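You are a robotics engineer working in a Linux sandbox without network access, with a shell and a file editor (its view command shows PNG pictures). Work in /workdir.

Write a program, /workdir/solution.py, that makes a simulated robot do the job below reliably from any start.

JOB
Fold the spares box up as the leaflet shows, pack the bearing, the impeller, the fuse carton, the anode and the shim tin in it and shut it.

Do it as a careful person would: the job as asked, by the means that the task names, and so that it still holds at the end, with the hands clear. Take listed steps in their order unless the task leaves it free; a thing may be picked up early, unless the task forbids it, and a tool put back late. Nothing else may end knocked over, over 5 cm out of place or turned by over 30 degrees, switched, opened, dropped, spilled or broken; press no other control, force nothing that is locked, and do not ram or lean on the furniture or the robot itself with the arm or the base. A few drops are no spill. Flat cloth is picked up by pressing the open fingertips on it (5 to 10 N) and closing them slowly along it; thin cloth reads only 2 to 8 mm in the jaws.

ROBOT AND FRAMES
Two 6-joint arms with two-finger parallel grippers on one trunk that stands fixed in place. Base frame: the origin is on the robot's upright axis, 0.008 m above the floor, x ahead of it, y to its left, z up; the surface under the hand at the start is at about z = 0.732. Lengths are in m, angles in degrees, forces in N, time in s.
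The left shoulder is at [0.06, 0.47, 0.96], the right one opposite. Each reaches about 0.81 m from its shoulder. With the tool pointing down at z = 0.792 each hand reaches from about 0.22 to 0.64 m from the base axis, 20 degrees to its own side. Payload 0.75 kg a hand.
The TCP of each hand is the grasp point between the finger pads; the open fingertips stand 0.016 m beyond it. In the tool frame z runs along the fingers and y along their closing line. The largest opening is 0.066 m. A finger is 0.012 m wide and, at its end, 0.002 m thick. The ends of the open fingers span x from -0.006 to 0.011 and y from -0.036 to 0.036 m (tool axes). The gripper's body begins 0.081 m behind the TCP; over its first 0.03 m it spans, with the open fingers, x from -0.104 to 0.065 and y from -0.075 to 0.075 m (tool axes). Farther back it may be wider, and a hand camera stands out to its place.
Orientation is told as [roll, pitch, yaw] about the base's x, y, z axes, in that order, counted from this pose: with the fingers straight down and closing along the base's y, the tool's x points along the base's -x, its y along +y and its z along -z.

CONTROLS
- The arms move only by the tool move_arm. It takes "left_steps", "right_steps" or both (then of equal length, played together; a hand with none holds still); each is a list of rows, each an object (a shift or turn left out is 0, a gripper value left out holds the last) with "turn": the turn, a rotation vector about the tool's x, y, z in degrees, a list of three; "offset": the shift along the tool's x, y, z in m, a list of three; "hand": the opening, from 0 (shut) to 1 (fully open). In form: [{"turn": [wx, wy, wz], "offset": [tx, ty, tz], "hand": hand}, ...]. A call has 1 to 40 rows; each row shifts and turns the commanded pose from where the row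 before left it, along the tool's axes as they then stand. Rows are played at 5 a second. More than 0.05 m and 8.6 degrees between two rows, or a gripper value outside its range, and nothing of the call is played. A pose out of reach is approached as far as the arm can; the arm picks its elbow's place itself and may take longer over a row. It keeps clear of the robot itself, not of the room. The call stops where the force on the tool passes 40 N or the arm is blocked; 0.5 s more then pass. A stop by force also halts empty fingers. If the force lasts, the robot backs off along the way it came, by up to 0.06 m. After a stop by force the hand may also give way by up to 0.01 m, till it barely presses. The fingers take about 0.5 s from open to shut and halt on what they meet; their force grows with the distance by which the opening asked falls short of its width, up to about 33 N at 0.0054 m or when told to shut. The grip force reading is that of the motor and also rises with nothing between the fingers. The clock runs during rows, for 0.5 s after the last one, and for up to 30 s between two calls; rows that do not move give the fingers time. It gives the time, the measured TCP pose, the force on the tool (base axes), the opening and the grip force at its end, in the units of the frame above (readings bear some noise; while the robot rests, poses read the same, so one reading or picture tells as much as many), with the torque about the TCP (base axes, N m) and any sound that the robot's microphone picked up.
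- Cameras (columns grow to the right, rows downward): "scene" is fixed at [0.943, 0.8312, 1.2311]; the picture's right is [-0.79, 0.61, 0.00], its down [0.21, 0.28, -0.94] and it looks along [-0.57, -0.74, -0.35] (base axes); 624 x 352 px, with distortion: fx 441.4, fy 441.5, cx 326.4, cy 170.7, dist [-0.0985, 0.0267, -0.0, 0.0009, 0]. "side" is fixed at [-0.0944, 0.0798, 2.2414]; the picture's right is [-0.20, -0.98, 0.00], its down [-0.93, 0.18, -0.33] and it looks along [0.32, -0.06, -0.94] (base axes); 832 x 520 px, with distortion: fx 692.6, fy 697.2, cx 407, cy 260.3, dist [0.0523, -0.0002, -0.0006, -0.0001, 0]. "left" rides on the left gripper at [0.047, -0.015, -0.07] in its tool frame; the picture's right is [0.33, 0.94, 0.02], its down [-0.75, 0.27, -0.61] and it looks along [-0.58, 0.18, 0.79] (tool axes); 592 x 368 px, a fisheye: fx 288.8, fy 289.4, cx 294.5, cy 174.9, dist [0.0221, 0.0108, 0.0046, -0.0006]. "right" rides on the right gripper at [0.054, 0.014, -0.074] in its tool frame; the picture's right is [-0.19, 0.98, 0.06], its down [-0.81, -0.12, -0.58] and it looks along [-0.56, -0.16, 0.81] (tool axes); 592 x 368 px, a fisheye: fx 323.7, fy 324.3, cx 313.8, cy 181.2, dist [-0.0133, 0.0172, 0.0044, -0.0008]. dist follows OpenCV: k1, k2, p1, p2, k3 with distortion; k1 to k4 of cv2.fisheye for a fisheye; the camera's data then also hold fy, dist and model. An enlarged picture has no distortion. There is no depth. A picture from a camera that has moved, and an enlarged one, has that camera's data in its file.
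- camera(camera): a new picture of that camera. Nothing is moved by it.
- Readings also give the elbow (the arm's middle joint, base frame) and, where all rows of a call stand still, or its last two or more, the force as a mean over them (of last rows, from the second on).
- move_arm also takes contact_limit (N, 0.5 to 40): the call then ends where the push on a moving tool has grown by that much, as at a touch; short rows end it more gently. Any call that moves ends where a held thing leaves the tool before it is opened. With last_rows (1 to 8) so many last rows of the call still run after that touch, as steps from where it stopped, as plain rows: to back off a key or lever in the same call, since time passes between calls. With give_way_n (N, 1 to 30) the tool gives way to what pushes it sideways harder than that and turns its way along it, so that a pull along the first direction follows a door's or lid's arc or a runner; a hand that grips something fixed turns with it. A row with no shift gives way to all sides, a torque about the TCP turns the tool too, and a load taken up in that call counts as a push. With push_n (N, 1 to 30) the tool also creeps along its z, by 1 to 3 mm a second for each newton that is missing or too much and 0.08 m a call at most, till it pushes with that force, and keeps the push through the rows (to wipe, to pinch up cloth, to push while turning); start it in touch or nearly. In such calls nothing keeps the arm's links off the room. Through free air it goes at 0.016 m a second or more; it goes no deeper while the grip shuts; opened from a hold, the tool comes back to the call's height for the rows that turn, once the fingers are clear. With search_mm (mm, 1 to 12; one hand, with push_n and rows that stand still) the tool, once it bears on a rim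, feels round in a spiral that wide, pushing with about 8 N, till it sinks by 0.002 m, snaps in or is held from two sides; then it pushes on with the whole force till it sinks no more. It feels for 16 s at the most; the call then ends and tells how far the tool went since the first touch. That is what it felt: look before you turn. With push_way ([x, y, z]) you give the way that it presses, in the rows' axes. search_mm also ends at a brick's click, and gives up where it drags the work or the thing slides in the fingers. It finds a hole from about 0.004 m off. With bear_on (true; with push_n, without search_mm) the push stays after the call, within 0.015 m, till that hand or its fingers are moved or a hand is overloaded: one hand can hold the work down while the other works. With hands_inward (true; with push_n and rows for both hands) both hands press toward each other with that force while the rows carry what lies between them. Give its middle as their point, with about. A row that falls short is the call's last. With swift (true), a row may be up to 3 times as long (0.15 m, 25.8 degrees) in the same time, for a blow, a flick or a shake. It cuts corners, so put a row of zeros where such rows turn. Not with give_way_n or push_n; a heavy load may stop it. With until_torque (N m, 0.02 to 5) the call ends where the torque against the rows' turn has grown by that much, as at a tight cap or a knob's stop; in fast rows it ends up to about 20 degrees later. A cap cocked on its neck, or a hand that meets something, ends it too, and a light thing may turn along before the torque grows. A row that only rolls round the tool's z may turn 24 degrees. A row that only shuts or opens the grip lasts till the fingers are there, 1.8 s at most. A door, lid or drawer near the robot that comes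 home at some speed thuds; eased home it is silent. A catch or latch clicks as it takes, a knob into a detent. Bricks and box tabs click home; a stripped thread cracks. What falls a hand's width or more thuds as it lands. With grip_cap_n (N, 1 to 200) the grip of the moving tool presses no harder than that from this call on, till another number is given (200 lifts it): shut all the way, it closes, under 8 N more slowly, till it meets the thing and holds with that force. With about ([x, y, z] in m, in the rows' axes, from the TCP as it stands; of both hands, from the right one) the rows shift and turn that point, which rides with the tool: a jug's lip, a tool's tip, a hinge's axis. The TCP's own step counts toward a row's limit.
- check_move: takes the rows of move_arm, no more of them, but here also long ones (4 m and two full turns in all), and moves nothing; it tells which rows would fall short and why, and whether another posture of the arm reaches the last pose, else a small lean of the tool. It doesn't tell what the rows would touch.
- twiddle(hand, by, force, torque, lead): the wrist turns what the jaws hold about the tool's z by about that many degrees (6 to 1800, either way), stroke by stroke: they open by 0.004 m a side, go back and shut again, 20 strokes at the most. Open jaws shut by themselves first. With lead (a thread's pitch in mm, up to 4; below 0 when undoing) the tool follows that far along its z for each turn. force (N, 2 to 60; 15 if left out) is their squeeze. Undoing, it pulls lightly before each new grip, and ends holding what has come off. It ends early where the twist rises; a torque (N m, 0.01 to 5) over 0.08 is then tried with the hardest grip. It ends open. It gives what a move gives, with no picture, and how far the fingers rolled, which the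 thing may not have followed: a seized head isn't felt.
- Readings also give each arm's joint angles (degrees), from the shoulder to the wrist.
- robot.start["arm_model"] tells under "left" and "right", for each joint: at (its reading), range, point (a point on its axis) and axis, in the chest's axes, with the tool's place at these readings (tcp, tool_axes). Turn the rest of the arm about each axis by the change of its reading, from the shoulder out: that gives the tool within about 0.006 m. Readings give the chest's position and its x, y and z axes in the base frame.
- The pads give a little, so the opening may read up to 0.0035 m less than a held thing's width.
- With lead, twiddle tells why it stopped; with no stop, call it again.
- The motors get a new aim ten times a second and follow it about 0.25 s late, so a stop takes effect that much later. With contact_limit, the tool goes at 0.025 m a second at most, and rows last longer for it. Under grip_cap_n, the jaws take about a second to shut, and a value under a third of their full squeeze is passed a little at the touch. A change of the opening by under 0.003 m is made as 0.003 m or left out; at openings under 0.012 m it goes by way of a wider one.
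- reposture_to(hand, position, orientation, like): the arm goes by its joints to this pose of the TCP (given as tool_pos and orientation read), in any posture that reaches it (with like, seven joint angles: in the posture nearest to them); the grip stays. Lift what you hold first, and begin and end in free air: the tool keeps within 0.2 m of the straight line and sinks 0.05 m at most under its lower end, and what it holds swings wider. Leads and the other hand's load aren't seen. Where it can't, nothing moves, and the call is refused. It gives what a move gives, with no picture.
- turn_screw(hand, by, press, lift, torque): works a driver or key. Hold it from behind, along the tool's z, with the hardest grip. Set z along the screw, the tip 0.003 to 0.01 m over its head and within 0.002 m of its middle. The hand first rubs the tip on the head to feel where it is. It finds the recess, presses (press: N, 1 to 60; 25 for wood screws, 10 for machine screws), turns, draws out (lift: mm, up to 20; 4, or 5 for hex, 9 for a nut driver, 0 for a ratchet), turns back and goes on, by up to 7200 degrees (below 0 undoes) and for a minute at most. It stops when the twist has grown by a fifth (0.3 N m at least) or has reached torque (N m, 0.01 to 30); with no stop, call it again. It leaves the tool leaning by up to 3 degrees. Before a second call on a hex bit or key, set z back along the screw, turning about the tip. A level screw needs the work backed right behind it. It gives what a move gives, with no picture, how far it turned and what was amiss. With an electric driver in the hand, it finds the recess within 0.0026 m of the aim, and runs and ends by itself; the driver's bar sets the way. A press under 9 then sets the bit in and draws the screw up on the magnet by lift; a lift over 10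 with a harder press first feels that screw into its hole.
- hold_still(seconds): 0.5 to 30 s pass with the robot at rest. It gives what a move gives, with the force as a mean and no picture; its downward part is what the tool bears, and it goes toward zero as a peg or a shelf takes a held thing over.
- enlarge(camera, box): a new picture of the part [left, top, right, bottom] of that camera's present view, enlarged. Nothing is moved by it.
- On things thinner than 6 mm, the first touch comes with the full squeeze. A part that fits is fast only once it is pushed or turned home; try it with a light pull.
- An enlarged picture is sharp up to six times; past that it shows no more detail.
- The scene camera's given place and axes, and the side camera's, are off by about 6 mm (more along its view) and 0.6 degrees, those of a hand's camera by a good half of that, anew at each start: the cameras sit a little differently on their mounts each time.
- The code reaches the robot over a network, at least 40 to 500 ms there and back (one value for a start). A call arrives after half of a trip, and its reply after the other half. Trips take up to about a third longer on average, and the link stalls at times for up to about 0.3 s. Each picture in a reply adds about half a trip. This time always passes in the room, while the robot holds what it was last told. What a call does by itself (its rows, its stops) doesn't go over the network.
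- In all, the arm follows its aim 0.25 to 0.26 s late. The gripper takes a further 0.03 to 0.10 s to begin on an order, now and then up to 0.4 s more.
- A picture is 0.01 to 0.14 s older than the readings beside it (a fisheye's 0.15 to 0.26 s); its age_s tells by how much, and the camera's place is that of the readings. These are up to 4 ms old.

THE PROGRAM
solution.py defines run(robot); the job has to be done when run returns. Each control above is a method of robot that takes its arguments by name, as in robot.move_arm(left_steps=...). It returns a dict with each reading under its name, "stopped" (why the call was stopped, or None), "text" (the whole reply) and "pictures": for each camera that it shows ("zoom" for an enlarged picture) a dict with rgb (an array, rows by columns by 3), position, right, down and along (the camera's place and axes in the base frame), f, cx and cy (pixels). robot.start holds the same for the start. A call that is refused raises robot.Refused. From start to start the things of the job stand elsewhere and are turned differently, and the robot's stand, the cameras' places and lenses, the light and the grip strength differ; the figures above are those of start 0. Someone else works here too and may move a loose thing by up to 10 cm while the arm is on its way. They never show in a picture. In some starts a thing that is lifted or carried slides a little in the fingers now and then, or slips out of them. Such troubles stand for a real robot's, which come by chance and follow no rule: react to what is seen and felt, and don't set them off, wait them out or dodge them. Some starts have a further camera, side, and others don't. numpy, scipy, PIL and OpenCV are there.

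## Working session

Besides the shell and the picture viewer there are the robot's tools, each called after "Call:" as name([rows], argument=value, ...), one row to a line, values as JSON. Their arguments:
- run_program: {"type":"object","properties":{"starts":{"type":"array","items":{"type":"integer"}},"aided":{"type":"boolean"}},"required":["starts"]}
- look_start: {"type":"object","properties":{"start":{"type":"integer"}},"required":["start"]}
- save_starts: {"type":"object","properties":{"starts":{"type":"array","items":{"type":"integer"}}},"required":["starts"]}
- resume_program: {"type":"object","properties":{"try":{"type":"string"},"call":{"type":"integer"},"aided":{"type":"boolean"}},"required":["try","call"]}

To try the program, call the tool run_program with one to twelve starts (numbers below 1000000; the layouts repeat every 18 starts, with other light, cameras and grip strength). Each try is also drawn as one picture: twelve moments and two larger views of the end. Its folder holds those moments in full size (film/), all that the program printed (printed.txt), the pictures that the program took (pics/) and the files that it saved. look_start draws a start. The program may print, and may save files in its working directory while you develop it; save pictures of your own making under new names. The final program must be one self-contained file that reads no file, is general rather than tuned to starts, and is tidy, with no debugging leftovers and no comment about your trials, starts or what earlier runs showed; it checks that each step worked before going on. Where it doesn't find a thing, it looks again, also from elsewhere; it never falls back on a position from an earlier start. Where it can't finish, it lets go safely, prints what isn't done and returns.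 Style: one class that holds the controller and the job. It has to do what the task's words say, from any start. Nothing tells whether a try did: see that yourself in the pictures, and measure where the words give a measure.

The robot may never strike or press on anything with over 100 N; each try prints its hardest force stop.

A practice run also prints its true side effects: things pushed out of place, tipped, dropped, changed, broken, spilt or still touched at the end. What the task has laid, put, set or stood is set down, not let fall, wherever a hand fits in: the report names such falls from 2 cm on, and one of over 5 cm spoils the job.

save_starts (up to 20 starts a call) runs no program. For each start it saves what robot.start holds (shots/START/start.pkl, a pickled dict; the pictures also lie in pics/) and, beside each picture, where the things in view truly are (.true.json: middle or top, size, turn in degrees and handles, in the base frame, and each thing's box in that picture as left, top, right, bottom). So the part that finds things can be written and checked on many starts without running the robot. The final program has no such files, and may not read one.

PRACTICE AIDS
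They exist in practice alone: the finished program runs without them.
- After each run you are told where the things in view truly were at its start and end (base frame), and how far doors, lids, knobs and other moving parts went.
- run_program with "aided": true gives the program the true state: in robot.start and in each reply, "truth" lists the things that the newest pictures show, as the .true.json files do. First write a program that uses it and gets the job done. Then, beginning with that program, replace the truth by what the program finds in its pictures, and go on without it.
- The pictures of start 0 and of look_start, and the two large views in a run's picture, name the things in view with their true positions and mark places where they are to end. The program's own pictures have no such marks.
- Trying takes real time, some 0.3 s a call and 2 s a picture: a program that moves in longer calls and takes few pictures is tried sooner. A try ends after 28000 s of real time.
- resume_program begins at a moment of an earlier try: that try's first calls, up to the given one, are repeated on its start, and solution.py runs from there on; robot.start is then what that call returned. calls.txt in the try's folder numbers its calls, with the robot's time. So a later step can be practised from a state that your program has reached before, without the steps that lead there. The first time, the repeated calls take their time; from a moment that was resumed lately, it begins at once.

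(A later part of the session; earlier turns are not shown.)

```bash
cd /workdir && cat src/e_job.py
```

```text
    # ------------------------------------------------------------ placing the box

    def gaps(self, boxes, points=None):
        """Distance of points, or else of the loose spares' middles, from the footprint of the box at these places."""
        if points is None:
            points = np.reshape([place[:3, 3] for place in self.spares.values()], (-1, 3))
        outline = np.vstack(prisms(np.eye(4), self.angles))[:, :2]
        return beyond(apply(inv(boxes), points)[..., :2], outline.min(0) + 15, outline.max(0) - 15) - 15

    def passing_gaps(self, boxes, points=None):
        """The least such distance while the box is on its way to these places."""
        move = inv(self.box) @ boxes
        stages = [self.box @ at(share * move[..., 0, 3], share * move[..., 1, 3]) @ rz(share * yaw(move))
                  for share in (.25, .5, .75, 1)]
        return self.gaps(self.off_leaflet(np.array(stages)), points).min(0)

    def overlaps(self, boxes):
        """How deeply the box would run into each spare on its way to these places."""
        return np.maximum(np.minimum(self.gaps(self.box), 20) - self.passing_gaps(boxes), 0)

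    def off_leaflet(self, boxes):
        """These places of the box, drawn back by as much as it would touch the leaflet."""
        x, y, z = np.moveaxis(apply(inv(self.leaflet) @ boxes, stretches(np.eye(4), self.angles)[::5, 0]), -1, 0)
        into = (x + 7 - z * sin(LEAFLET_LEAN) / cos(LEAFLET_LEAN)) * (np.abs(y) < LEAFLET_SIZE[0] / 2 + 12)
        return self.leaflet @ at(-into.max(-1).clip(0)) @ inv(self.leaflet) @ boxes

    def route(self, move):
        """Stages of a move of the box that pass the leaflet."""
        stages = np.array([from_vector(share * to_vector(move)) for share in np.linspace(.1, 1, 10)])
        return inv(self.box) @ self.off_leaflet(self.box @ stages)

    def stroke_costs(self, boxes, stage):
        """How badly the strokes of a stage lack room with the box at each place."""
        merits = np.array([np.max([self.merits(hand, paths[:, ::1 + paths.shape[1] // 19], boxes, opening).max(-1)
                                   for hand, paths in choices.items()], 0) for opening, choices in STAGES[stage]])
        return (np.maximum(10 - merits, 0) ** 2 + 6 * np.maximum(-merits, 0) ** 2).sum(0)

    def place_costs(self, boxes, stage, gap):
        """How badly the strokes and the box itself lack room with the box at each place."""
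        points = apply(boxes, stretches(np.eye(4), self.angles)[::7, 0])
        margin = np.minimum(beyond(points, PLATE[0] + (0, 0, 765), PLATE[1]), points[..., 0] - 105)
        corners = apply(inv(self.leaflet) @ boxes, PIECES[0][1])
        return (self.stroke_costs(boxes, stage) + .2 * norm(to_vector(inv(self.box) @ boxes))
                + 3 * np.maximum(8 - margin.min(-1), 0) ** 2
                + (.2 * np.maximum(gap - self.gaps(boxes), 0) ** 2 + 2 * self.overlaps(boxes) ** 2).sum(-1)
                + np.maximum(self.table[0, 0] + 15 - corners[..., 0].min(-1), 0) ** 2)

    def best_place(self, stage, gap):
        """The best place for the box at this stage, with an eye on the next ones, and its cost; None if it may stay."""
        boxes, totals = self.box[None], np.array([np.inf])
        here = self.place_costs(self.box, stage, gap)
        for spread in (1.2, .8, .6, .4, .25, .15, .1) if here > 110 else ():
            x, y, angle = self.random.normal(0, spread * np.array([[35], [70], [14 * (self.angles["far side"] > 50)]]), (3, 80))
            more = self.off_leaflet(at(x, y) @ self.random.choice(boxes[totals.argsort()[:5]], 80) @ rz(angle))
            ahead = sum(25 * np.log1p(self.stroke_costs(more, later) / 100)
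                        for later in list(STAGES)[list(STAGES).index(stage) + 1:][:3])
            boxes, totals = np.r_[boxes, more], np.r_[totals, self.place_costs(more, stage, gap) + ahead]
        there = self.place_costs(boxes[totals.argmin()], stage, gap)
        return (boxes[totals.argmin()], there) if there < .8 * here - 80 else (None, here)

    def set_aside(self, name, box):
        """Move a spare to where the box does not meet it on its way to that place."""
        spots = self.leaflet @ at(*np.mgrid[-320:220:20, -460:560:20].reshape(2, -1), -1.5)
        places = spots[:, :3, 3]
        others = [norm(places - place[:3, 3]) - 15 for other, place in self.spares.items() if other != name]
        room = np.min([self.gaps(self.box, places), self.passing_gaps(box, places), self.scene_distance(places), *others], 0)
        reach = norm((places - SHOULDER[LEFT if (inv(self.box) @ self.spares[name])[1, 3] > 0 else RIGHT])[:, :2])
        merits = (np.interp(room, [-200, 60, 150], [-200, 60, 90]) - np.interp(reach, [200, 290, 470, 620, 680], [99, 0, 0, 25, 99])
                  - 999 * (~self.on_top(places, 55) | (places[:, 0] < 250)))
        self.transfer(name, inv(self.box) @ spots[np.argsort(-merits)[:3]])

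    def make_room(self, stage, gap=35):
        """Shift the box to where the strokes of a stage can be made, `gap` from the spares, or move those out of its way."""
        moved = []
        for _ in range(4):
            box, cost = self.best_place(stage, gap)
            if cost > 500 and stage != "lid" and not moved:
                spares, self.spares = self.spares, {}
                goal, goal_cost = self.best_place(stage, gap)
                self.spares, goal = spares, self.box if goal is None else goal
                if goal_cost < cost - 350:
                    self.let_go()
                    moved = list(compress(spares, (self.gaps(goal) < 55) | (self.overlaps(goal) > 0)))
                    for name in moved:
                        self.set_aside(name, goal)
                    continue
            if box is None:
                return
            (self.carry if self.angles["far side"] > 50 else self.drag)(inv(self.box) @ box)

    def drag(self, move):
        """Slide the flat blank under two fingertips, set ahead of its middle so that it does not turn."""
        self.let_go()
        way = unit(move[:3, 3])
        paths = at(*45 * way) @ holding((0,), (55,), (0, -15, 15, -30, 30), (-90, 90))
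        hand, path = self.choose_hand(np.concatenate([paths, at(*9 * way) @ move @ paths[:, -1:]], 1))
        self.hold(hand, path[None, :-1], 10)
        self.go(hand, at(*9 * way) @ self.route(move) @ self.aimed(hand), step=6)
        self.box = self.box @ move
        self.rise(hand, 75)
        self.look(hand)

    def carry(self, move):
        """Lift the box a little by its front wall, or by a side before that is made, and set it down elsewhere."""
        self.let_go()
        if self.angles["inner wall"] > 80:
            hand, on, lift = RIGHT, self.take_wall(move), at(z=12)
        else:
            paths = side_grip((20, -20, 35, -35), (45, 0), [g for g in SIDES if self.angles[SIDES[g] + " side"] > 50])
            hand, path = self.choose_hand(np.concatenate([paths, move @ paths[:, -1:]], 1))
            on, lift = path[2], at(z=7)
            self.travel(hand, path[0])
            self.go(hand, path[1:3])
            self.take_sheet(hand)
        self.park(OTHER[hand])
        self.go(hand, [lift @ on, *(lift @ self.route(move) @ on), move @ on], step=8)
        self.box = self.box @ move
        self.grip(hand, 50)
        self.rise(hand, 75)
        self.look(hand)

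    def hold(self, hand, paths, force=22):
        """Pin the box down with both open fingertips, unless that hand is doing so."""
        if self.trim[hand] and hand not in self.adrift:
            return
        self.rise(hand, 75)
        path = self.choose(hand, paths)
        self.travel(hand, path[0])
        self.go(hand, path[1:], step=20)
        landed = self.reached(hand)
        self.press(hand, force)
        self.box = self.box @ at(*.8 * (self.reached(hand) - landed)[:2, 3])

    def take_wall(self, move=np.eye(4)):
        """The right hand grips the finished front wall so that it can make that move with it."""
        above, on, _ = self.choose(RIGHT, np.concatenate([wall_grip(), move @ wall_grip()[:, 1:]], 1), 30)
        self.travel(RIGHT, above, 30)
        self.go(RIGHT, on, step=15)
        require(5 < self.grip(RIGHT, 0) < 14, "the front wall is not in the jaws")
        return on

    def take_sheet(self, hand=LEFT):
        require(.8 < self.grip(hand, 0) < 6, "the card is not in the jaws")

    def feel_height(self, hand, path, expected):
        """Come down by the first three poses till the fingertips touch; gives the others, shifted by what was felt."""
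        self.go(hand, path[1:3], step=15)
        self.press(hand, 7)
        self.set_press(hand, 0)
        return at(z=np.clip(self.reached(hand)[2, 3] - expected, -5, 5)) @ path[3:]

    # ------------------------------------------------------------ folding

    def load_offset(self, hand, panel, force):
        """How far toward a panel's edge, from the middle between the fingertips, the hand bears on what is under it."""
        along = (self.box @ CREASE[panel])[:3, 1]
        return -1000 * along @ self.reply[hand + "_wrist_torque"] / force

    def prise(self, panel, least):
        """Lift a flat panel far enough that its edge stays off the top."""
        for offset in (18, -5, 12, 25, 0, 18):
            if self.angles[panel] > least:
                return
            self.let_go()
            hand, path = self.choose_hand(straddle(panel))
            poses, openings = straddle_stroke(panel, path[0], -3.8)
            self.travel(hand, poses[0])
            self.go(hand, poses[1:3], step=15)
            self.press(hand, 26)
            for roll in np.arange(-3.1, 2, .7):
                if self.load_offset(hand, panel, 26) < offset:
                    break
                poses, openings = straddle_stroke(panel, path[0], roll)
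                self.go(hand, poses[2])
            self.go(hand, poses[3], openings[3], grip_cap_n=12)
            if self.grip(hand, openings[3], 12) > 56:
                self.go(hand, poses[4:-5], openings[4:-5])
            self.set_press(hand, 4)
            self.grip(hand, self.opening(hand) + 6, 12)
            if np.allclose(self.aimed(hand), poses[-6], atol=.1):
                self.go(hand, poses[-5:], openings[-5:])
            self.rise(hand, 75, JAWS)
            self.look(hand, {panel: 14})
        require(self.angles[panel] > least, f"the {panel} does not come off the top")

    def fold_side(self, g):
        side = SIDES[g] + " side"
        if self.angles[side] > 68:
            return
        self.make_room(side)
        self.prise(side, 7)
        sweeps = {hand: side_sweep(g, end, self.angles[side]) for hand, end in ENDS.items()}
        hand = max(ENDS, key=lambda each: self.merits(each, sweeps[each], self.box).max())
        self.hold(OTHER[hand], side_pin(g, -ENDS[hand]))
        path = self.choose(hand, sweeps[hand])
        self.travel(hand, path[0])
        path = self.feel_height(hand, path, 0)
        self.go(hand, path[:-6], step=8, grip_cap_n=200)
        with suppress(RuntimeError):  # the ears may stop the last of the stroke
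            self.go(hand, path[-6:-4], step=5)
            self.call("hold_still", seconds=1)
        self.go(hand, path[-4:])
        self.let_go()
        self.look(hand, {side: 75, SIDES[g] + " front ear": -8, SIDES[g] + " back ear": -8})
        require(self.angles[side] > 66, f"the {side} has not stayed up")

    def fold_ear(self, g, hand):
        side, ear, end = SIDES[g] + " side", SIDES[g] + (" back ear" if hand == LEFT else " front ear"), ENDS[hand]
        self.make_room(ear)
        self.hold(OTHER[hand], PINS[OTHER[hand]])
        if self.angles[ear] < 55:
            path = self.choose(hand, ear_sweep(g, end, self.angles[ear]))
            self.travel(hand, path[0])
            self.go(hand, path[1:])
            self.angles[ear] = 65
        path, openings = self.choose(hand, ear_pinch(g, end, self.angles[side]), 45), EAR_PINCH[:, 3]
        self.travel(hand, path[0], openings[0])
        self.go(hand, path[1:], openings[1:], step=15, grip_cap_n=200)
        doubled = 4.5 < self.grip(hand, 0) < 11
        self.grip(hand, 14)
        self.go(hand, [*path[-2:1:-1], at(0, -20 * end) @ path[0]], [*openings[-2:1:-1], openings[0]], step=15)
        self.look(hand, {ear: 92, side: self.angles[side]})
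        require(doubled, f"the {ear} was not pressed flat")

    def raise_front_wall(self):
        if self.angles["front wall"] > 28:
            return
        self.make_room("front wall")
        self.prise("wall top", 9)
        self.hold(LEFT, PINS[LEFT])
        path = self.choose(RIGHT, wall_lift(), 40)
        self.travel(RIGHT, path[0], 40)
        self.go(RIGHT, self.feel_height(RIGHT, path, 0), step=9, grip_cap_n=200)
        self.let_go()
        self.angles["wall top"] = max(self.angles["wall top"], 17)
        self.look(RIGHT, {"front wall": 40})
        require(self.angles["front wall"] > 28, "the front wall has not stayed up")

    def roll_front_wall(self):
        self.make_room("inner wall")
        path = self.choose(LEFT, side_grip())
        self.travel(LEFT, path[0])
        self.go(LEFT, path[1:])
        self.take_sheet()
        self.press(LEFT, 9)
        path = self.choose(RIGHT, roll_over(self.angles["front wall"], self.angles["wall top"] + self.angles["inner wall"]))
        openings = ROLL_OVER[:, 6] - ROLL_OVER[:, 7]
        self.travel(RIGHT, path[0])
        for rows, force in ((slice(1, 7), 200), (slice(7, 11), 12), (slice(11, 17), 200)):
            self.go(RIGHT, path[rows], openings[rows], step=6, grip_cap_n=force)
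        latched = any(self.latch_tabs(path[17:], openings[17:]) for _ in range(7))
        self.angles.update({"front wall": 52, "wall top": 57, "inner wall": 44})
        self.go(RIGHT, path[15], JAWS, grip_cap_n=200)
        self.let_go()
        require(latched, "the inner wall has not stayed down")
        self.angles.update(FRONT_FOLDED)
        self.look(RIGHT, {})

    def latch_tabs(self, path, openings):
        """Pinch the double wall, then rock it in a light grip so that the tabs drop; tells whether it stays shut."""
        for rows in (slice(0, 2), slice(2, 3), slice(3, None)):
            self.go(RIGHT, path[rows], openings[rows], step=6, grip_cap_n=200)
        require(self.grip(RIGHT, 0) > 4, "the front wall has not come along")
        self.grip(RIGHT, 0, 7)
        self.go(RIGHT, at(0, -78, 10) @ rx([-7, 5, -7, 0]) @ at(0, 78, -14) @ path[-1])
        self.grip(RIGHT, 30)
        return 6 < self.grip(RIGHT, 0, 5) < 13

    def seat_tabs(self):
        self.let_go()
        self.hold(RIGHT, at(z=49) @ holding((0,), (-77,), (0, -12), (-90, 90)), 28)
        height = self.reached(RIGHT)[2, 3]
        self.rise(RIGHT, 90)
        self.look(RIGHT)
        require(43 < height < 55, "the front wall was not pressed home")

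    def raise_back_wall(self):
        if self.angles["back wall"] > 20:
            return
        self.make_room("back wall")
        self.let_go()
        path = self.choose(LEFT, lid_lift(), 30)
        self.travel(LEFT, path[0])
        on = self.take_wall(tipped(20))
        self.go(RIGHT, tipped(20) @ on)
        try:
            self.go(LEFT, path[1:3], step=20)
            self.take_sheet()
            self.go(RIGHT, tipped(8) @ on)
            self.go(LEFT, path[3])
        finally:
            self.go(RIGHT, on)
        self.grip(RIGHT, 30)
        self.hold(RIGHT, holding((0,), (35,), (-25, -35), (-90, -70)), 25)
        self.go(LEFT, path[4:-1], step=20)
        self.grip(LEFT, 40)
        self.go(LEFT, path[-1], step=20)
        self.rise(RIGHT, 75)
        self.look(LEFT, {"back wall": 34, "lid": 0, "flap": -9})
        require(self.angles["back wall"] > 20, "the back wall has not stayed up")

    def open_lid(self):
        return lid_frame(self.angles["back wall"], self.angles["lid"])

    def look_at_lid(self, expected):
        self.look(LEFT, {**expected, **{name: self.angles[name] for name in ("back wall", "lid")}})

    def fold_wing(self, g):
        wing = SIDES[g] + " wing"
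        self.make_room(wing)
        if self.angles[wing] < 25:
            self.hold(RIGHT, BACK_PIN, 27)
            path = self.choose(LEFT, wing_lift(g, self.open_lid(), self.angles[wing]), 20)
            self.travel(LEFT, path[0], 45)
            self.go(LEFT, path[1], step=20)
            self.take_sheet()
            self.go(LEFT, path[2:-1])
            self.grip(LEFT, 22)
            self.go(LEFT, path[-1], step=20)
            self.look_at_lid({wing: 40})
        self.hold(RIGHT, BACK_PIN, 27)
        path, openings = self.choose(LEFT, wing_pinch(g, self.open_lid()), 30), WING_PINCH[:, 3]
        self.travel(LEFT, path[0], openings[0])
        self.go(LEFT, path[1], step=20)
        self.go(LEFT, path[2:], openings[2:], step=6, grip_cap_n=200)
        self.grip(LEFT, 0)
        self.grip(LEFT, 16)
        self.go(LEFT, at(*21 * self.open_lid()[:3, 2]) @ path[-1], [JAWS], step=5)
        self.go(LEFT, path[0] @ inv(path[1]) @ self.aimed(LEFT), step=20)
        self.look_at_lid({wing: 94})
        require(self.angles[wing] > 86, f"the {wing} has not stayed in")

    def fold_flap(self):
        self.make_room("flap")
        self.hold(RIGHT, BACK_PIN, 27)
        path = self.choose(LEFT, flap_fold(self.angles["back wall"], self.angles["lid"], self.angles["flap"]), 20)
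        self.travel(LEFT, path[0], 45)
        self.go(LEFT, path[1], step=20)
        self.take_sheet()
        self.go(LEFT, path[2:-1])
        self.grip(LEFT, 26)
        self.go(LEFT, path[-1], step=20)
        self.rise(RIGHT, 75)
        self.look_at_lid({"flap": 53})
        require(self.angles["flap"] > 38, "the flap has not stayed in")

    # ------------------------------------------------------------ packing and shutting

    def plan_transfer(self, name, targets):
        """The merit, hand, width, grasp and last pose with which a spare is best taken to one of these places."""
        (length, width, period, _), place = SPARES[name], self.spares.pop(name)
        above, plans = at(z=np.array([8, 60])), []
        for hand, pitch, span in product(HANDS, PITCHES, {width, length}):
            squares = range(90 * (span > width), 360, period)
            headings, skews, rolls = np.array(list(product(squares, (0, 8, -8, 16, -16), (0, 8, -8, 16, -16)))).T
            starts = inv(self.box) @ place @ grasp(headings + skews, pitch, rolls)
            if self.joint_room(hand, self.postures(hand, self.box @ starts)).max() < -60 and plans:
                continue
            rooms = self.margins(hand, above @ starts[:, None], self.box, min(span + 26, JAWS), off_box=True)
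            rooms = np.interp(rooms, [-500, 2, 12, 25], [-1500, 2, 12, 12.2])
            rooms -= .6 * np.abs(rolls) + .6 * np.abs(skews) * (period > 20)
            nearest_first = np.argsort(norm((self.box @ targets)[:, :3, 3] - SHOULDER[hand]))
            ends = (targets[nearest_first, None] @ grasp(np.arange(0, 360, 15), pitch)).reshape(-1, 4, 4)
            fits = self.margins(hand, above @ ends[:, None], self.box, span + 6, off_box=True)
            fits = np.interp(fits, [-500, -2, 5, 25], [-1500, -3, 7.5, 8]) - 4.5 * (np.arange(len(ends)) // 24)
            merit = rooms.max() + fits.max() - abs(pitch) / 8 - 12 * (span > width)
            plans.append((merit, hand, span, starts[rooms.argmax()], ends[fits.argmax()]))
        self.spares[name] = place
        return max(plans, key=lambda plan: plan[0])

    def hover(self, name, targets):
        """Bring a hand over a spare, following it if it is moved meanwhile; gives the plan that then holds."""
        period, place = SPARES[name][2], self.box
        for _ in range(5):
            require(name in self.spares or self.seek([name], place), f"the {name} is not to be seen")
            _, hand, span, start, end = self.plan_transfer(name, targets)
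            self.park(OTHER[hand])
            self.travel(hand, at(z=12) @ start @ at(z=70))
            place = self.spares.pop(name)
            pictures = [self.label(self.snap(hand))]
            for other, known in self.spares.items():
                if norm((known - place)[:2, 3]) < 180:
                    self.spot(pictures, other, known)
            if self.spot(pictures, name, place):
                shift = inv(place) @ self.spares[name]
                angle = (yaw(shift) + period / 2) % period - period / 2
                if norm(shift[:3, 3]) < 10 and abs(angle) <= 10:
                    own = inv(self.box) @ place
                    return hand, span, own @ at(*shift[:3, 3]) @ rz(angle) @ inv(own) @ start, end
        raise RuntimeError(f"the {name} does not stay in sight")

    def transfer(self, name, targets):
        """Pick a spare up and set it down at one of these places of the box frame; gives the hand that did it."""
        hand, span, start, end = self.hover(name, targets)
        self.go(hand, at(z=26) @ start, min(span + 26, JAWS), step=20, grip_cap_n=200)
        start = at(*(self.aimed(hand) - self.reached(hand))[:2, 3]) @ start
        self.go(hand, start)
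        self.go(hand, at(z=np.clip((start - self.reached(hand))[2, 3], -8, 0)) @ start)
        del self.spares[name]
        try:
            width = self.grip(hand, 0, SPARES[name][3])
            require(span - 16 < width < span + 9, f"the {name} is not in the jaws")
            self.load = name
            self.go(hand, at(z=32) @ start)
            self.travel(hand, at(z=72) @ end, None)
            self.go(hand, [at(z=12) @ end, at(z=-2) @ end])
            require(self.opening(hand) > width - 12, f"the {name} has slipped out")
        except RuntimeError:
            self.let_go()
            self.seek([name], self.box @ self.aimed(hand))
            raise
        self.load = None
        self.grip(hand, self.opening(hand) + 9)
        self.go(hand, [end @ at(z=12), at(z=65) @ end], step=20)
        self.spares[name] = at(*(self.box @ end @ at(z=7))[:2, 3], self.box[2, 3])
        return hand

    def pack(self, name):
        self.let_go()
        if not self.packed or self.gaps(self.box).min(initial=99) < 45:
            self.make_room("lid", gap=75)
        free = [slot for slot in SLOTS if all(norm((slot - other)[:2, 3]) > 45 for other in self.packed.values())]
        hand = self.transfer(name, np.array(free or [SLOTS[-1]]))
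        if not self.spot(self.look(hand), name, self.spares[name]):
            self.seek([name], self.box)
        place = inv(self.box) @ self.spares[name]
        require((np.abs(place[:2, 3]) < (85, 70)).all(), f"the {name} is not in the box")
        self.packed[name] = place
        del self.spares[name]

    def shut(self):
        if self.angles["back wall"] + self.angles["lid"] < 168:
            self.make_room("lid")
            self.tip_lid()
            self.tuck_flap()
        above, on = self.choose(RIGHT, LID_PAT)
        self.travel(RIGHT, above)
        self.go(RIGHT, on)
        self.rise(RIGHT, 110)
        self.look(RIGHT, SHUT)
        require(self.angles["back wall"] + self.angles["lid"] > 174, "the lid has not stayed down")

    def tip_lid(self):
        """The left hand brings the lid over the box and stays there, while the right one keeps the box from sliding."""
        push, back = self.choose(LEFT, lid_push(), 30), self.choose(RIGHT, BACKSTOP)
        self.travel(RIGHT, back[0])
        self.go(RIGHT, back[1])
        self.travel(LEFT, at(0, 60, 10) @ push[0], 0)
        self.angles.update(AJAR)
        self.go(LEFT, push, np.interp(LID_PUSH[:, 0], [30, 70], [0, JAWS]), grip_cap_n=200)
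        self.go(RIGHT, back[0], step=20)
        self.busy = LEFT
        self.look(RIGHT, {"flap": self.angles["flap"], "lid": 58, "back wall": 90})

    def tuck_flap(self):
        tuck, openings = flap_tuck()
        try:
            require(self.angles["back wall"] + self.angles["lid"] > 130, "the lid has not come over")
            tuck = self.choose(RIGHT, tuck, 45)
            self.travel(RIGHT, tuck[0], openings[0])
            self.go(RIGHT, tuck[1:], openings[1:], step=5, grip_cap_n=200)
        finally:
            self.busy = None
            self.angles.update(AJAR)
            self.go(LEFT, at(0, [20, 110], [40, 70]) @ self.aimed(LEFT))
        self.rise(RIGHT, 110)
        self.look(RIGHT, SHUT)
        require(self.angles["back wall"] + self.angles["lid"] > 168, "the flap has not gone in")

    # ------------------------------------------------------------ the job

    def let_go(self):
        """Set down a spare that is held, open both hands and take them out of the box."""
        self.busy, load, self.load = None, self.load, None
        for hand in HANDS:
            self.set_press(hand, 0)
            if load and 15 < self.opening(hand) < 60:
                with suppress(RuntimeError):
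                    self.go(hand, at(z=5 - self.aimed(hand)[2, 3]) @ self.aimed(hand), contact_limit=18)
            if load or self.opening(hand) < 22 or self.reply[hand + "_grip_force"] > 2:
                self.grip(hand, self.opening(hand) + 24)
            self.rise(hand, 75)

    def steps(self):
        """What is to be done, the panels that it may move, and how."""
        def both(task, panels, step, *hand):
            return [(task.format(name), [panel.format(name) for panel in panels], step, g, *hand)
                    for g, name in SIDES.items()]

        front, lid = ["front wall", "wall top", "inner wall", "far side", "near side"], ["back wall", "lid"]
        return [("find the blank", None, self.survey),
                *both("fold up the {} side", ["{} side", "{} front ear", "{} back ear"], self.fold_side),
                *both("fold in the {} front ear", ["{} front ear", "{} side"], self.fold_ear, RIGHT),
                ("raise the front wall", front[:2], self.raise_front_wall),
                ("roll the front wall over", front, self.roll_front_wall), ("seat the tabs", [], self.seat_tabs),
                *both("fold in the {} back ear", ["{} back ear"], self.fold_ear, LEFT),
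                ("raise the back wall", [*lid, "flap"], self.raise_back_wall),
                *both("fold in the {} wing", ["{} wing", *lid], self.fold_wing),
                ("fold in the flap", ["flap", *lid], self.fold_flap),
                *[("pack the " + name, [], self.pack, name) for name in SPARES],
                ("shut the lid", ["lid", "back wall", "flap"], self.shut)]

    def attempt(self, panels, step, *arguments):
        """Try a step a few times, looking at the box anew after each failure."""
        self.loose = panels
        for retry in range(4):
            try:
                if retry:
                    self.let_go()
                if retry and panels is not None:
                    self.look(LEFT if "lid" in panels else RIGHT)
                step(*arguments)
                return True
            except (RuntimeError, self.robot.Refused) as trouble:
                self.report(trouble)
        return False

    def report(self, trouble):
        print("Trouble:", trouble)

    def work(self):
        steps = self.steps()
        while steps and self.attempt(*steps[0][1:]):
            steps.pop(0)
        for action in (self.let_go, lambda: self.park(RIGHT), lambda: self.park(LEFT)):
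            self.attempt(None, action)
        print("Not done: " + "; ".join(step[0] for step in steps) if steps else "The box is packed and shut.")


def run(robot):
    SparesBox(robot).work()
```

```bash
cd /workdir && cat src/b_motion.py
```

```text
class SparesBox:
    """The controller and the job. A step that goes wrong raises RuntimeError."""

    def __init__(self, robot):
        self.robot, self.reply = robot, robot.start
        self.aim, self.sent = {}, {}  # joint angles meant, and joint angles commanded for them
        self.way = {hand: np.zeros(6) for hand in HANDS}  # the way each joint moved last
        self.trim = {hand: 0 for hand in HANDS}  # extra shoulder command of a pressing hand
        self.adrift = set(HANDS)  # hands whose commanded pose is known only roughly
        self.zero = {hand: np.zeros(6) for hand in HANDS}  # true joint angles less their readings
        self.mount = {hand: np.eye(4) for hand in HANDS}  # true place of each camera in its given one
        self.stand = {hand: np.eye(4) for hand in HANDS}  # takes each arm from its given place to its true one
        self.lenses, self.colours = {}, {}  # a sample picture of each camera, and the tints it sees
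        self.random = np.random.default_rng(0)
        self.busy = None  # a hand that has to stay where it is, though it neither grips nor presses
        self.box, self.leaflet, self.table, self.spares = None, None, None, {}
        self.packed, self.load = {}, None  # places of spares in the box's frame, and the spare in the jaws
        self.angles, self.loose = dict.fromkeys(PANELS, 0.), []  # fold angles, and the panels that the step may move
        self.outcomes = [{}]  # changes of the angles that the arms have to allow for

    # ------------------------------------------------------------ moving

    def call(self, name, **arguments):
        reply = getattr(self.robot, name)(**arguments)
        if "left_tool_pos" in reply:
            self.reply = reply
        return reply

    def opening(self, hand):
        return 1000 * self.reply[hand + "_opening"]

    def read_pose(self, hand):
        roll, pitch, heading = self.reply[hand + "_orientation"]
        place = 1000 * np.array(self.reply[hand + "_tool_pos"])
        return at(*place) @ rz(heading) @ ry(pitch) @ rx(roll) @ ry(180) @ TCP_TO_HAND

    def true_joints(self, hand):
        return joints(hand, self.read_pose(hand)) + self.zero[hand]

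    def postures(self, hand, poses):
        """Joint angles for poses of the base frame."""
        return joints(hand, inv(self.stand[hand]) @ poses)

    def reached(self, hand):
        return inv(self.box) @ self.stand[hand] @ forward(hand, self.true_joints(hand))

    def aimed(self, hand):
        return inv(self.box) @ self.stand[hand] @ forward(hand, self.aim[hand])

    def command(self, hand, q):
        return q - self.zero[hand] - lag(hand, q, self.way[hand]) + [0, self.trim[hand], 0, 0, 0, 0]

    def anchor(self, hand, q):
        """Give the arm an absolute command in free air, since rows only tell changes."""
        tcp = forward(hand, q) @ inv(TCP_TO_HAND)
        orientation = Rotation.from_matrix((tcp @ ry(180))[:3, :3]).as_euler("xyz", degrees=True)
        self.call("reposture_to", hand=hand, position=(tcp[:3, 3] / 1000).tolist(), orientation=orientation.tolist(),
                  like=np.insert(q * JOINT_SIGN[hand], 2, 0).tolist())
        self.sent[hand], self.way[hand] = q, np.zeros(6)
        self.aim[hand] = q + self.zero[hand] + lag(hand, q, self.way[hand])
        self.adrift.discard(hand)

    def rows_to(self, hand, command, opening):
        whole = to_vector(inv(forward(hand, self.sent[hand])) @ forward(hand, command))
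        count = 1 + int(max(norm(whole[:3]) / 45, norm(whole[3:]) / 8))
        tcps = forward(hand, np.linspace(self.sent[hand], command, count + 1)) @ inv(TCP_TO_HAND)
        self.sent[hand] = command
        grip = {} if opening is None else {"hand": float(np.clip(opening / JAWS, 0, 1))}
        return [{"offset": (v[:3] / 1000).tolist(), "turn": v[3:].tolist(), **grip}
                for v in to_vector(inv(tcps[:-1]) @ tcps[1:])]

    def play(self, hand, path, openings=None, **options):
        """Move through joint angles, a row each, with commands that allow for the joints' lag."""
        waiting = []
        for q, opening in zip(path, np.broadcast_to(openings, len(path))):
            change = q - self.aim[hand]
            way = np.where(np.abs(change) > .01, np.sign(change), self.way[hand])
            if self.trim[hand]:
                way[1] = 1
            reverses = way[1] != self.way[hand][1] and abs(change[1]) > .17
            self.way[hand] = way
            if reverses:
                waiting.append((self.command(hand, self.aim[hand]), opening))
            waiting.append((self.command(hand, q), opening))
            self.aim[hand] = q
        while waiting:
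            rows, owners = [], []
            for index, (command, opening) in enumerate(waiting):
                if len(rows) > 34:
                    break
                rows += self.rows_to(hand, command, opening)
                owners += [index] * (len(rows) - len(owners))
            reply = self.call("move_arm", **{hand + "_steps": rows}, **options)
            stopped = reply["stopped"] or "out of reach" in reply["text"] and f"the {hand} hand does not reach"
            if not stopped:
                waiting = waiting[owners[-1] + 1:]
                continue
            # A stop resets the commands of both hands to where they are.
            for each in HANDS:
                self.sent[each] = joints(each, self.read_pose(each))
                self.adrift.add(each)
            if self.load or "left the tool" not in stopped:
                self.aim[hand], self.trim[hand] = self.true_joints(hand), 0
                raise RuntimeError(stopped)
            self.play(OTHER[hand], [self.aim[OTHER[hand]]])
            row = next((int(word) for word in stopped.split() if word.isdigit()), 1)
            waiting = waiting[owners[min(max(row, 1), len(owners)) - 1]:]

    def go(self, hand, poses, openings=None, step=12, **options):
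        """Move in straight lines through poses of the box frame; a list of openings goes with the poses."""
        poses = np.reshape(poses, (-1, 4, 4))
        last, path, marks = self.aimed(hand), [], [0]
        for pose in poses:
            change = to_vector(inv(last) @ pose)
            count = int(max(1, np.ceil(norm(change[:3]) / step - .01), np.ceil(norm(change[3:]) / 6.5)))
            path += [last @ from_vector(change * (i + 1) / count) for i in range(count)]
            marks.append(len(path))
            last = pose
        if np.ndim(openings):
            openings = np.interp(np.arange(len(path)) + 1, marks, np.r_[self.opening(hand), openings])
        path = self.postures(hand, self.box @ np.array(path))
        if self.joint_room(hand, path).min() < -18 or np.abs(np.diff([self.aim[hand], *path], axis=0)).max() > 60:
            raise RuntimeError(f"the {hand} hand does not reach")
        self.play(hand, path, openings, **options)

    def grip(self, hand, opening, force=200):
        self.play(hand, [self.aim[hand]], opening, grip_cap_n=force)
        return self.opening(hand)

    def give(self, hand):
        """Degrees by which the shoulder yields to a newton under the fingertips."""
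        return norm((forward(hand, self.aim[hand])[:3, 3] - SHOULDER[hand])[:2]) / SHOULDER_STIFFNESS

    def deflection(self, hand):
        """How far each joint is from where it would rest in free air."""
        return joints(hand, self.read_pose(hand)) - self.sent[hand] - lag(hand, self.aim[hand], self.way[hand])

    def set_press(self, hand, force):
        """Press down by the shoulder alone from the next move on; a lower Cartesian aim would drag the card."""
        self.trim[hand] = force * self.give(hand) + .3 if force else 0

    def press(self, hand, force):
        self.set_press(hand, force)
        for _ in range(4):
            self.play(hand, [self.aim[hand]])
            missing = force * self.give(hand) + self.deflection(hand)[1]
            if missing < .17:
                return
            self.trim[hand] += 1.15 * missing
        raise RuntimeError(f"the {hand} hand finds nothing to press on")

    def rise(self, hand, height, opening=None):
        self.set_press(hand, 0)
        pose = self.aimed(hand)
        if pose[2, 3] < height - 8:
            self.go(hand, at(z=height - pose[2, 3]) @ pose, opening, step=20)

    # ------------------------------------------------------------ planning

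    def joint_room(self, hand, q):
        read = q - self.zero[hand]
        return np.minimum(3 * np.minimum(read - JOINT_LOW, JOINT_HIGH - read).min(-1), read[..., 2] - JOINT_LOW[2])

    def scene_distance(self, points):
        """Distance from the leaflet, the stand behind it, and the ribs of the wall at the top's right end."""
        width, height = LEAFLET_SIZE
        local = apply(inv(self.leaflet), points)
        return np.min([beyond(apply(ry(-LEAFLET_LEAN), local), (0, -width / 2, -20), (200, width / 2, height)),
                       beyond(local, *REAR_STAND), local[..., 1] - self.table[0, 1] - RIB_DEPTH], 0)

    def room(self, hand, q, opening=JAWS, alone=True, off_box=False, loaded=False):
        """Least margin of the arm at these joint angles: to its limits, the robot, the top and what stands there."""
        given, radii = balls(hand, q, opening, loaded)
        centres = apply(self.stand[hand], given)
        height = centres[..., 2] - self.box[2, 3]
        commanded, _ = balls(hand, q - self.zero[hand], opening, loaded)
        gaps = [beyond(centres, *PLATE) - 4, beyond(commanded, *PLATE) - 18,
                np.maximum(norm((commanded - SHOULDER[hand])[..., :2]) - TURRET[0], commanded[..., 2] - TURRET[1]),
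                np.where(np.arange(len(radii)) < 8, np.inf, height)]
        if self.leaflet is not None:
            gaps.append(self.scene_distance(centres))
        for place in [*self.spares.values(), *(self.box @ slot for slot in self.packed.values() if off_box)]:
            gaps.append(np.maximum(norm(centres[..., :2] - place[:2, 3]) - 28, height - 21))
        for changes in self.outcomes if off_box else ():
            gaps.append(box_distance(apply(inv(self.box), centres), {**self.angles, **changes}, PIECES[1:]))
        margin = np.minimum((np.min(gaps, 0) - radii).min(-1), self.joint_room(hand, q))
        return margin if alone else np.minimum(margin, self.gap_to_other(hand, given, radii) - 10)

    def gap_to_other(self, hand, centres, radii):
        others, sizes = balls(OTHER[hand], self.aim[OTHER[hand]], self.opening(OTHER[hand]))
        return ((norm(centres[..., None, :] - others) - sizes).min(-1) - radii).min(-1)

    def margins(self, hand, paths, boxes, opening=JAWS, **context):
        """Least margin of each path (choices, poses) with the box at each place."""
        q = self.postures(hand, boxes[..., None, None, :, :] @ paths)
        wraps = np.abs(np.diff(q, axis=-2)).max((-1, -2), initial=0) > 150
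        return np.minimum(self.room(hand, q, opening, **context).min(-1), 25) - 100 * wraps

    def merits(self, hand, paths, boxes, opening=JAWS, **context):
        return self.margins(hand, paths, boxes, opening, **context) - np.linspace(0, 5, len(paths))

    def choose(self, hand, paths, opening=JAWS):
        """The variant of a stroke that leaves the arm the most room; the other hand makes way if it is free."""
        other = OTHER[hand]
        free = not self.trim[other] and self.busy != other and self.opening(other) > 15
        merits = self.merits(hand, paths, self.box, opening, alone=free)
        require(merits.max() > -10, f"there is no room for the {hand} hand")
        path = paths[merits.argmax()]
        if free and self.gap_to_other(hand, *balls(hand, self.postures(hand, self.box @ path), JAWS)).min() < 45:
            self.park(other)
        return path

    def choose_hand(self, paths):
        hand = max(HANDS[::-1], key=lambda each: self.merits(each, paths, self.box).max())
        return hand, self.choose(hand, paths)

    def travel(self, hand, pose, opening=JAWS):
        """Go to a pose of the box frame by the shortest route through free air; an opening of None keeps the grip."""
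        self.set_press(hand, 0)
        start, end = self.box @ self.aimed(hand), self.box @ pose
        routes = []
        for lift in (0, 25, 55, 95, 145, 200):
            high_start, high_end = (at(z=max(start[2, 3], end[2, 3]) + lift - each[2, 3]) @ each for each in (start, end))
            for via in ([high_start], [high_end], [high_start, high_end], [high_start, HOME[hand], high_end]):
                stops = self.postures(hand, np.array([start, *via, end]))
                path = np.vstack([np.linspace(a, b, 1 + int(np.ceil(norm((b - a) * [2, 2, 1.5, 1, 1, 1]) / 7)))[1:]
                                  for a, b in zip(stops, stops[1:])] + [stops[-1:]])
                margin = self.room(hand, path, max(opening or 0, self.opening(hand)), alone=False, off_box=True,
                                   loaded=opening is None)
                margin = np.minimum(margin, forward(hand, path)[:, 2, 3] - self.box[2, 3] - 15)
                routes.append((len(path) + (np.maximum(22 - margin, 0) ** 2).sum() / 10, path))
        if hand in self.adrift or np.abs(self.deflection(hand) / [.5, 1.3, .9, 1, 1, 1]).max() > 1:
            with suppress(self.robot.Refused):
                self.anchor(hand, self.sent[hand])
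        self.play(hand, min(routes, key=lambda route: route[0])[1], opening)

    def park(self, hand):
        if norm(forward(hand, self.aim[hand])[:3, 3] - HOME[hand][:3, 3]) > 30:
            self.travel(hand, inv(self.box) @ HOME[hand])
```

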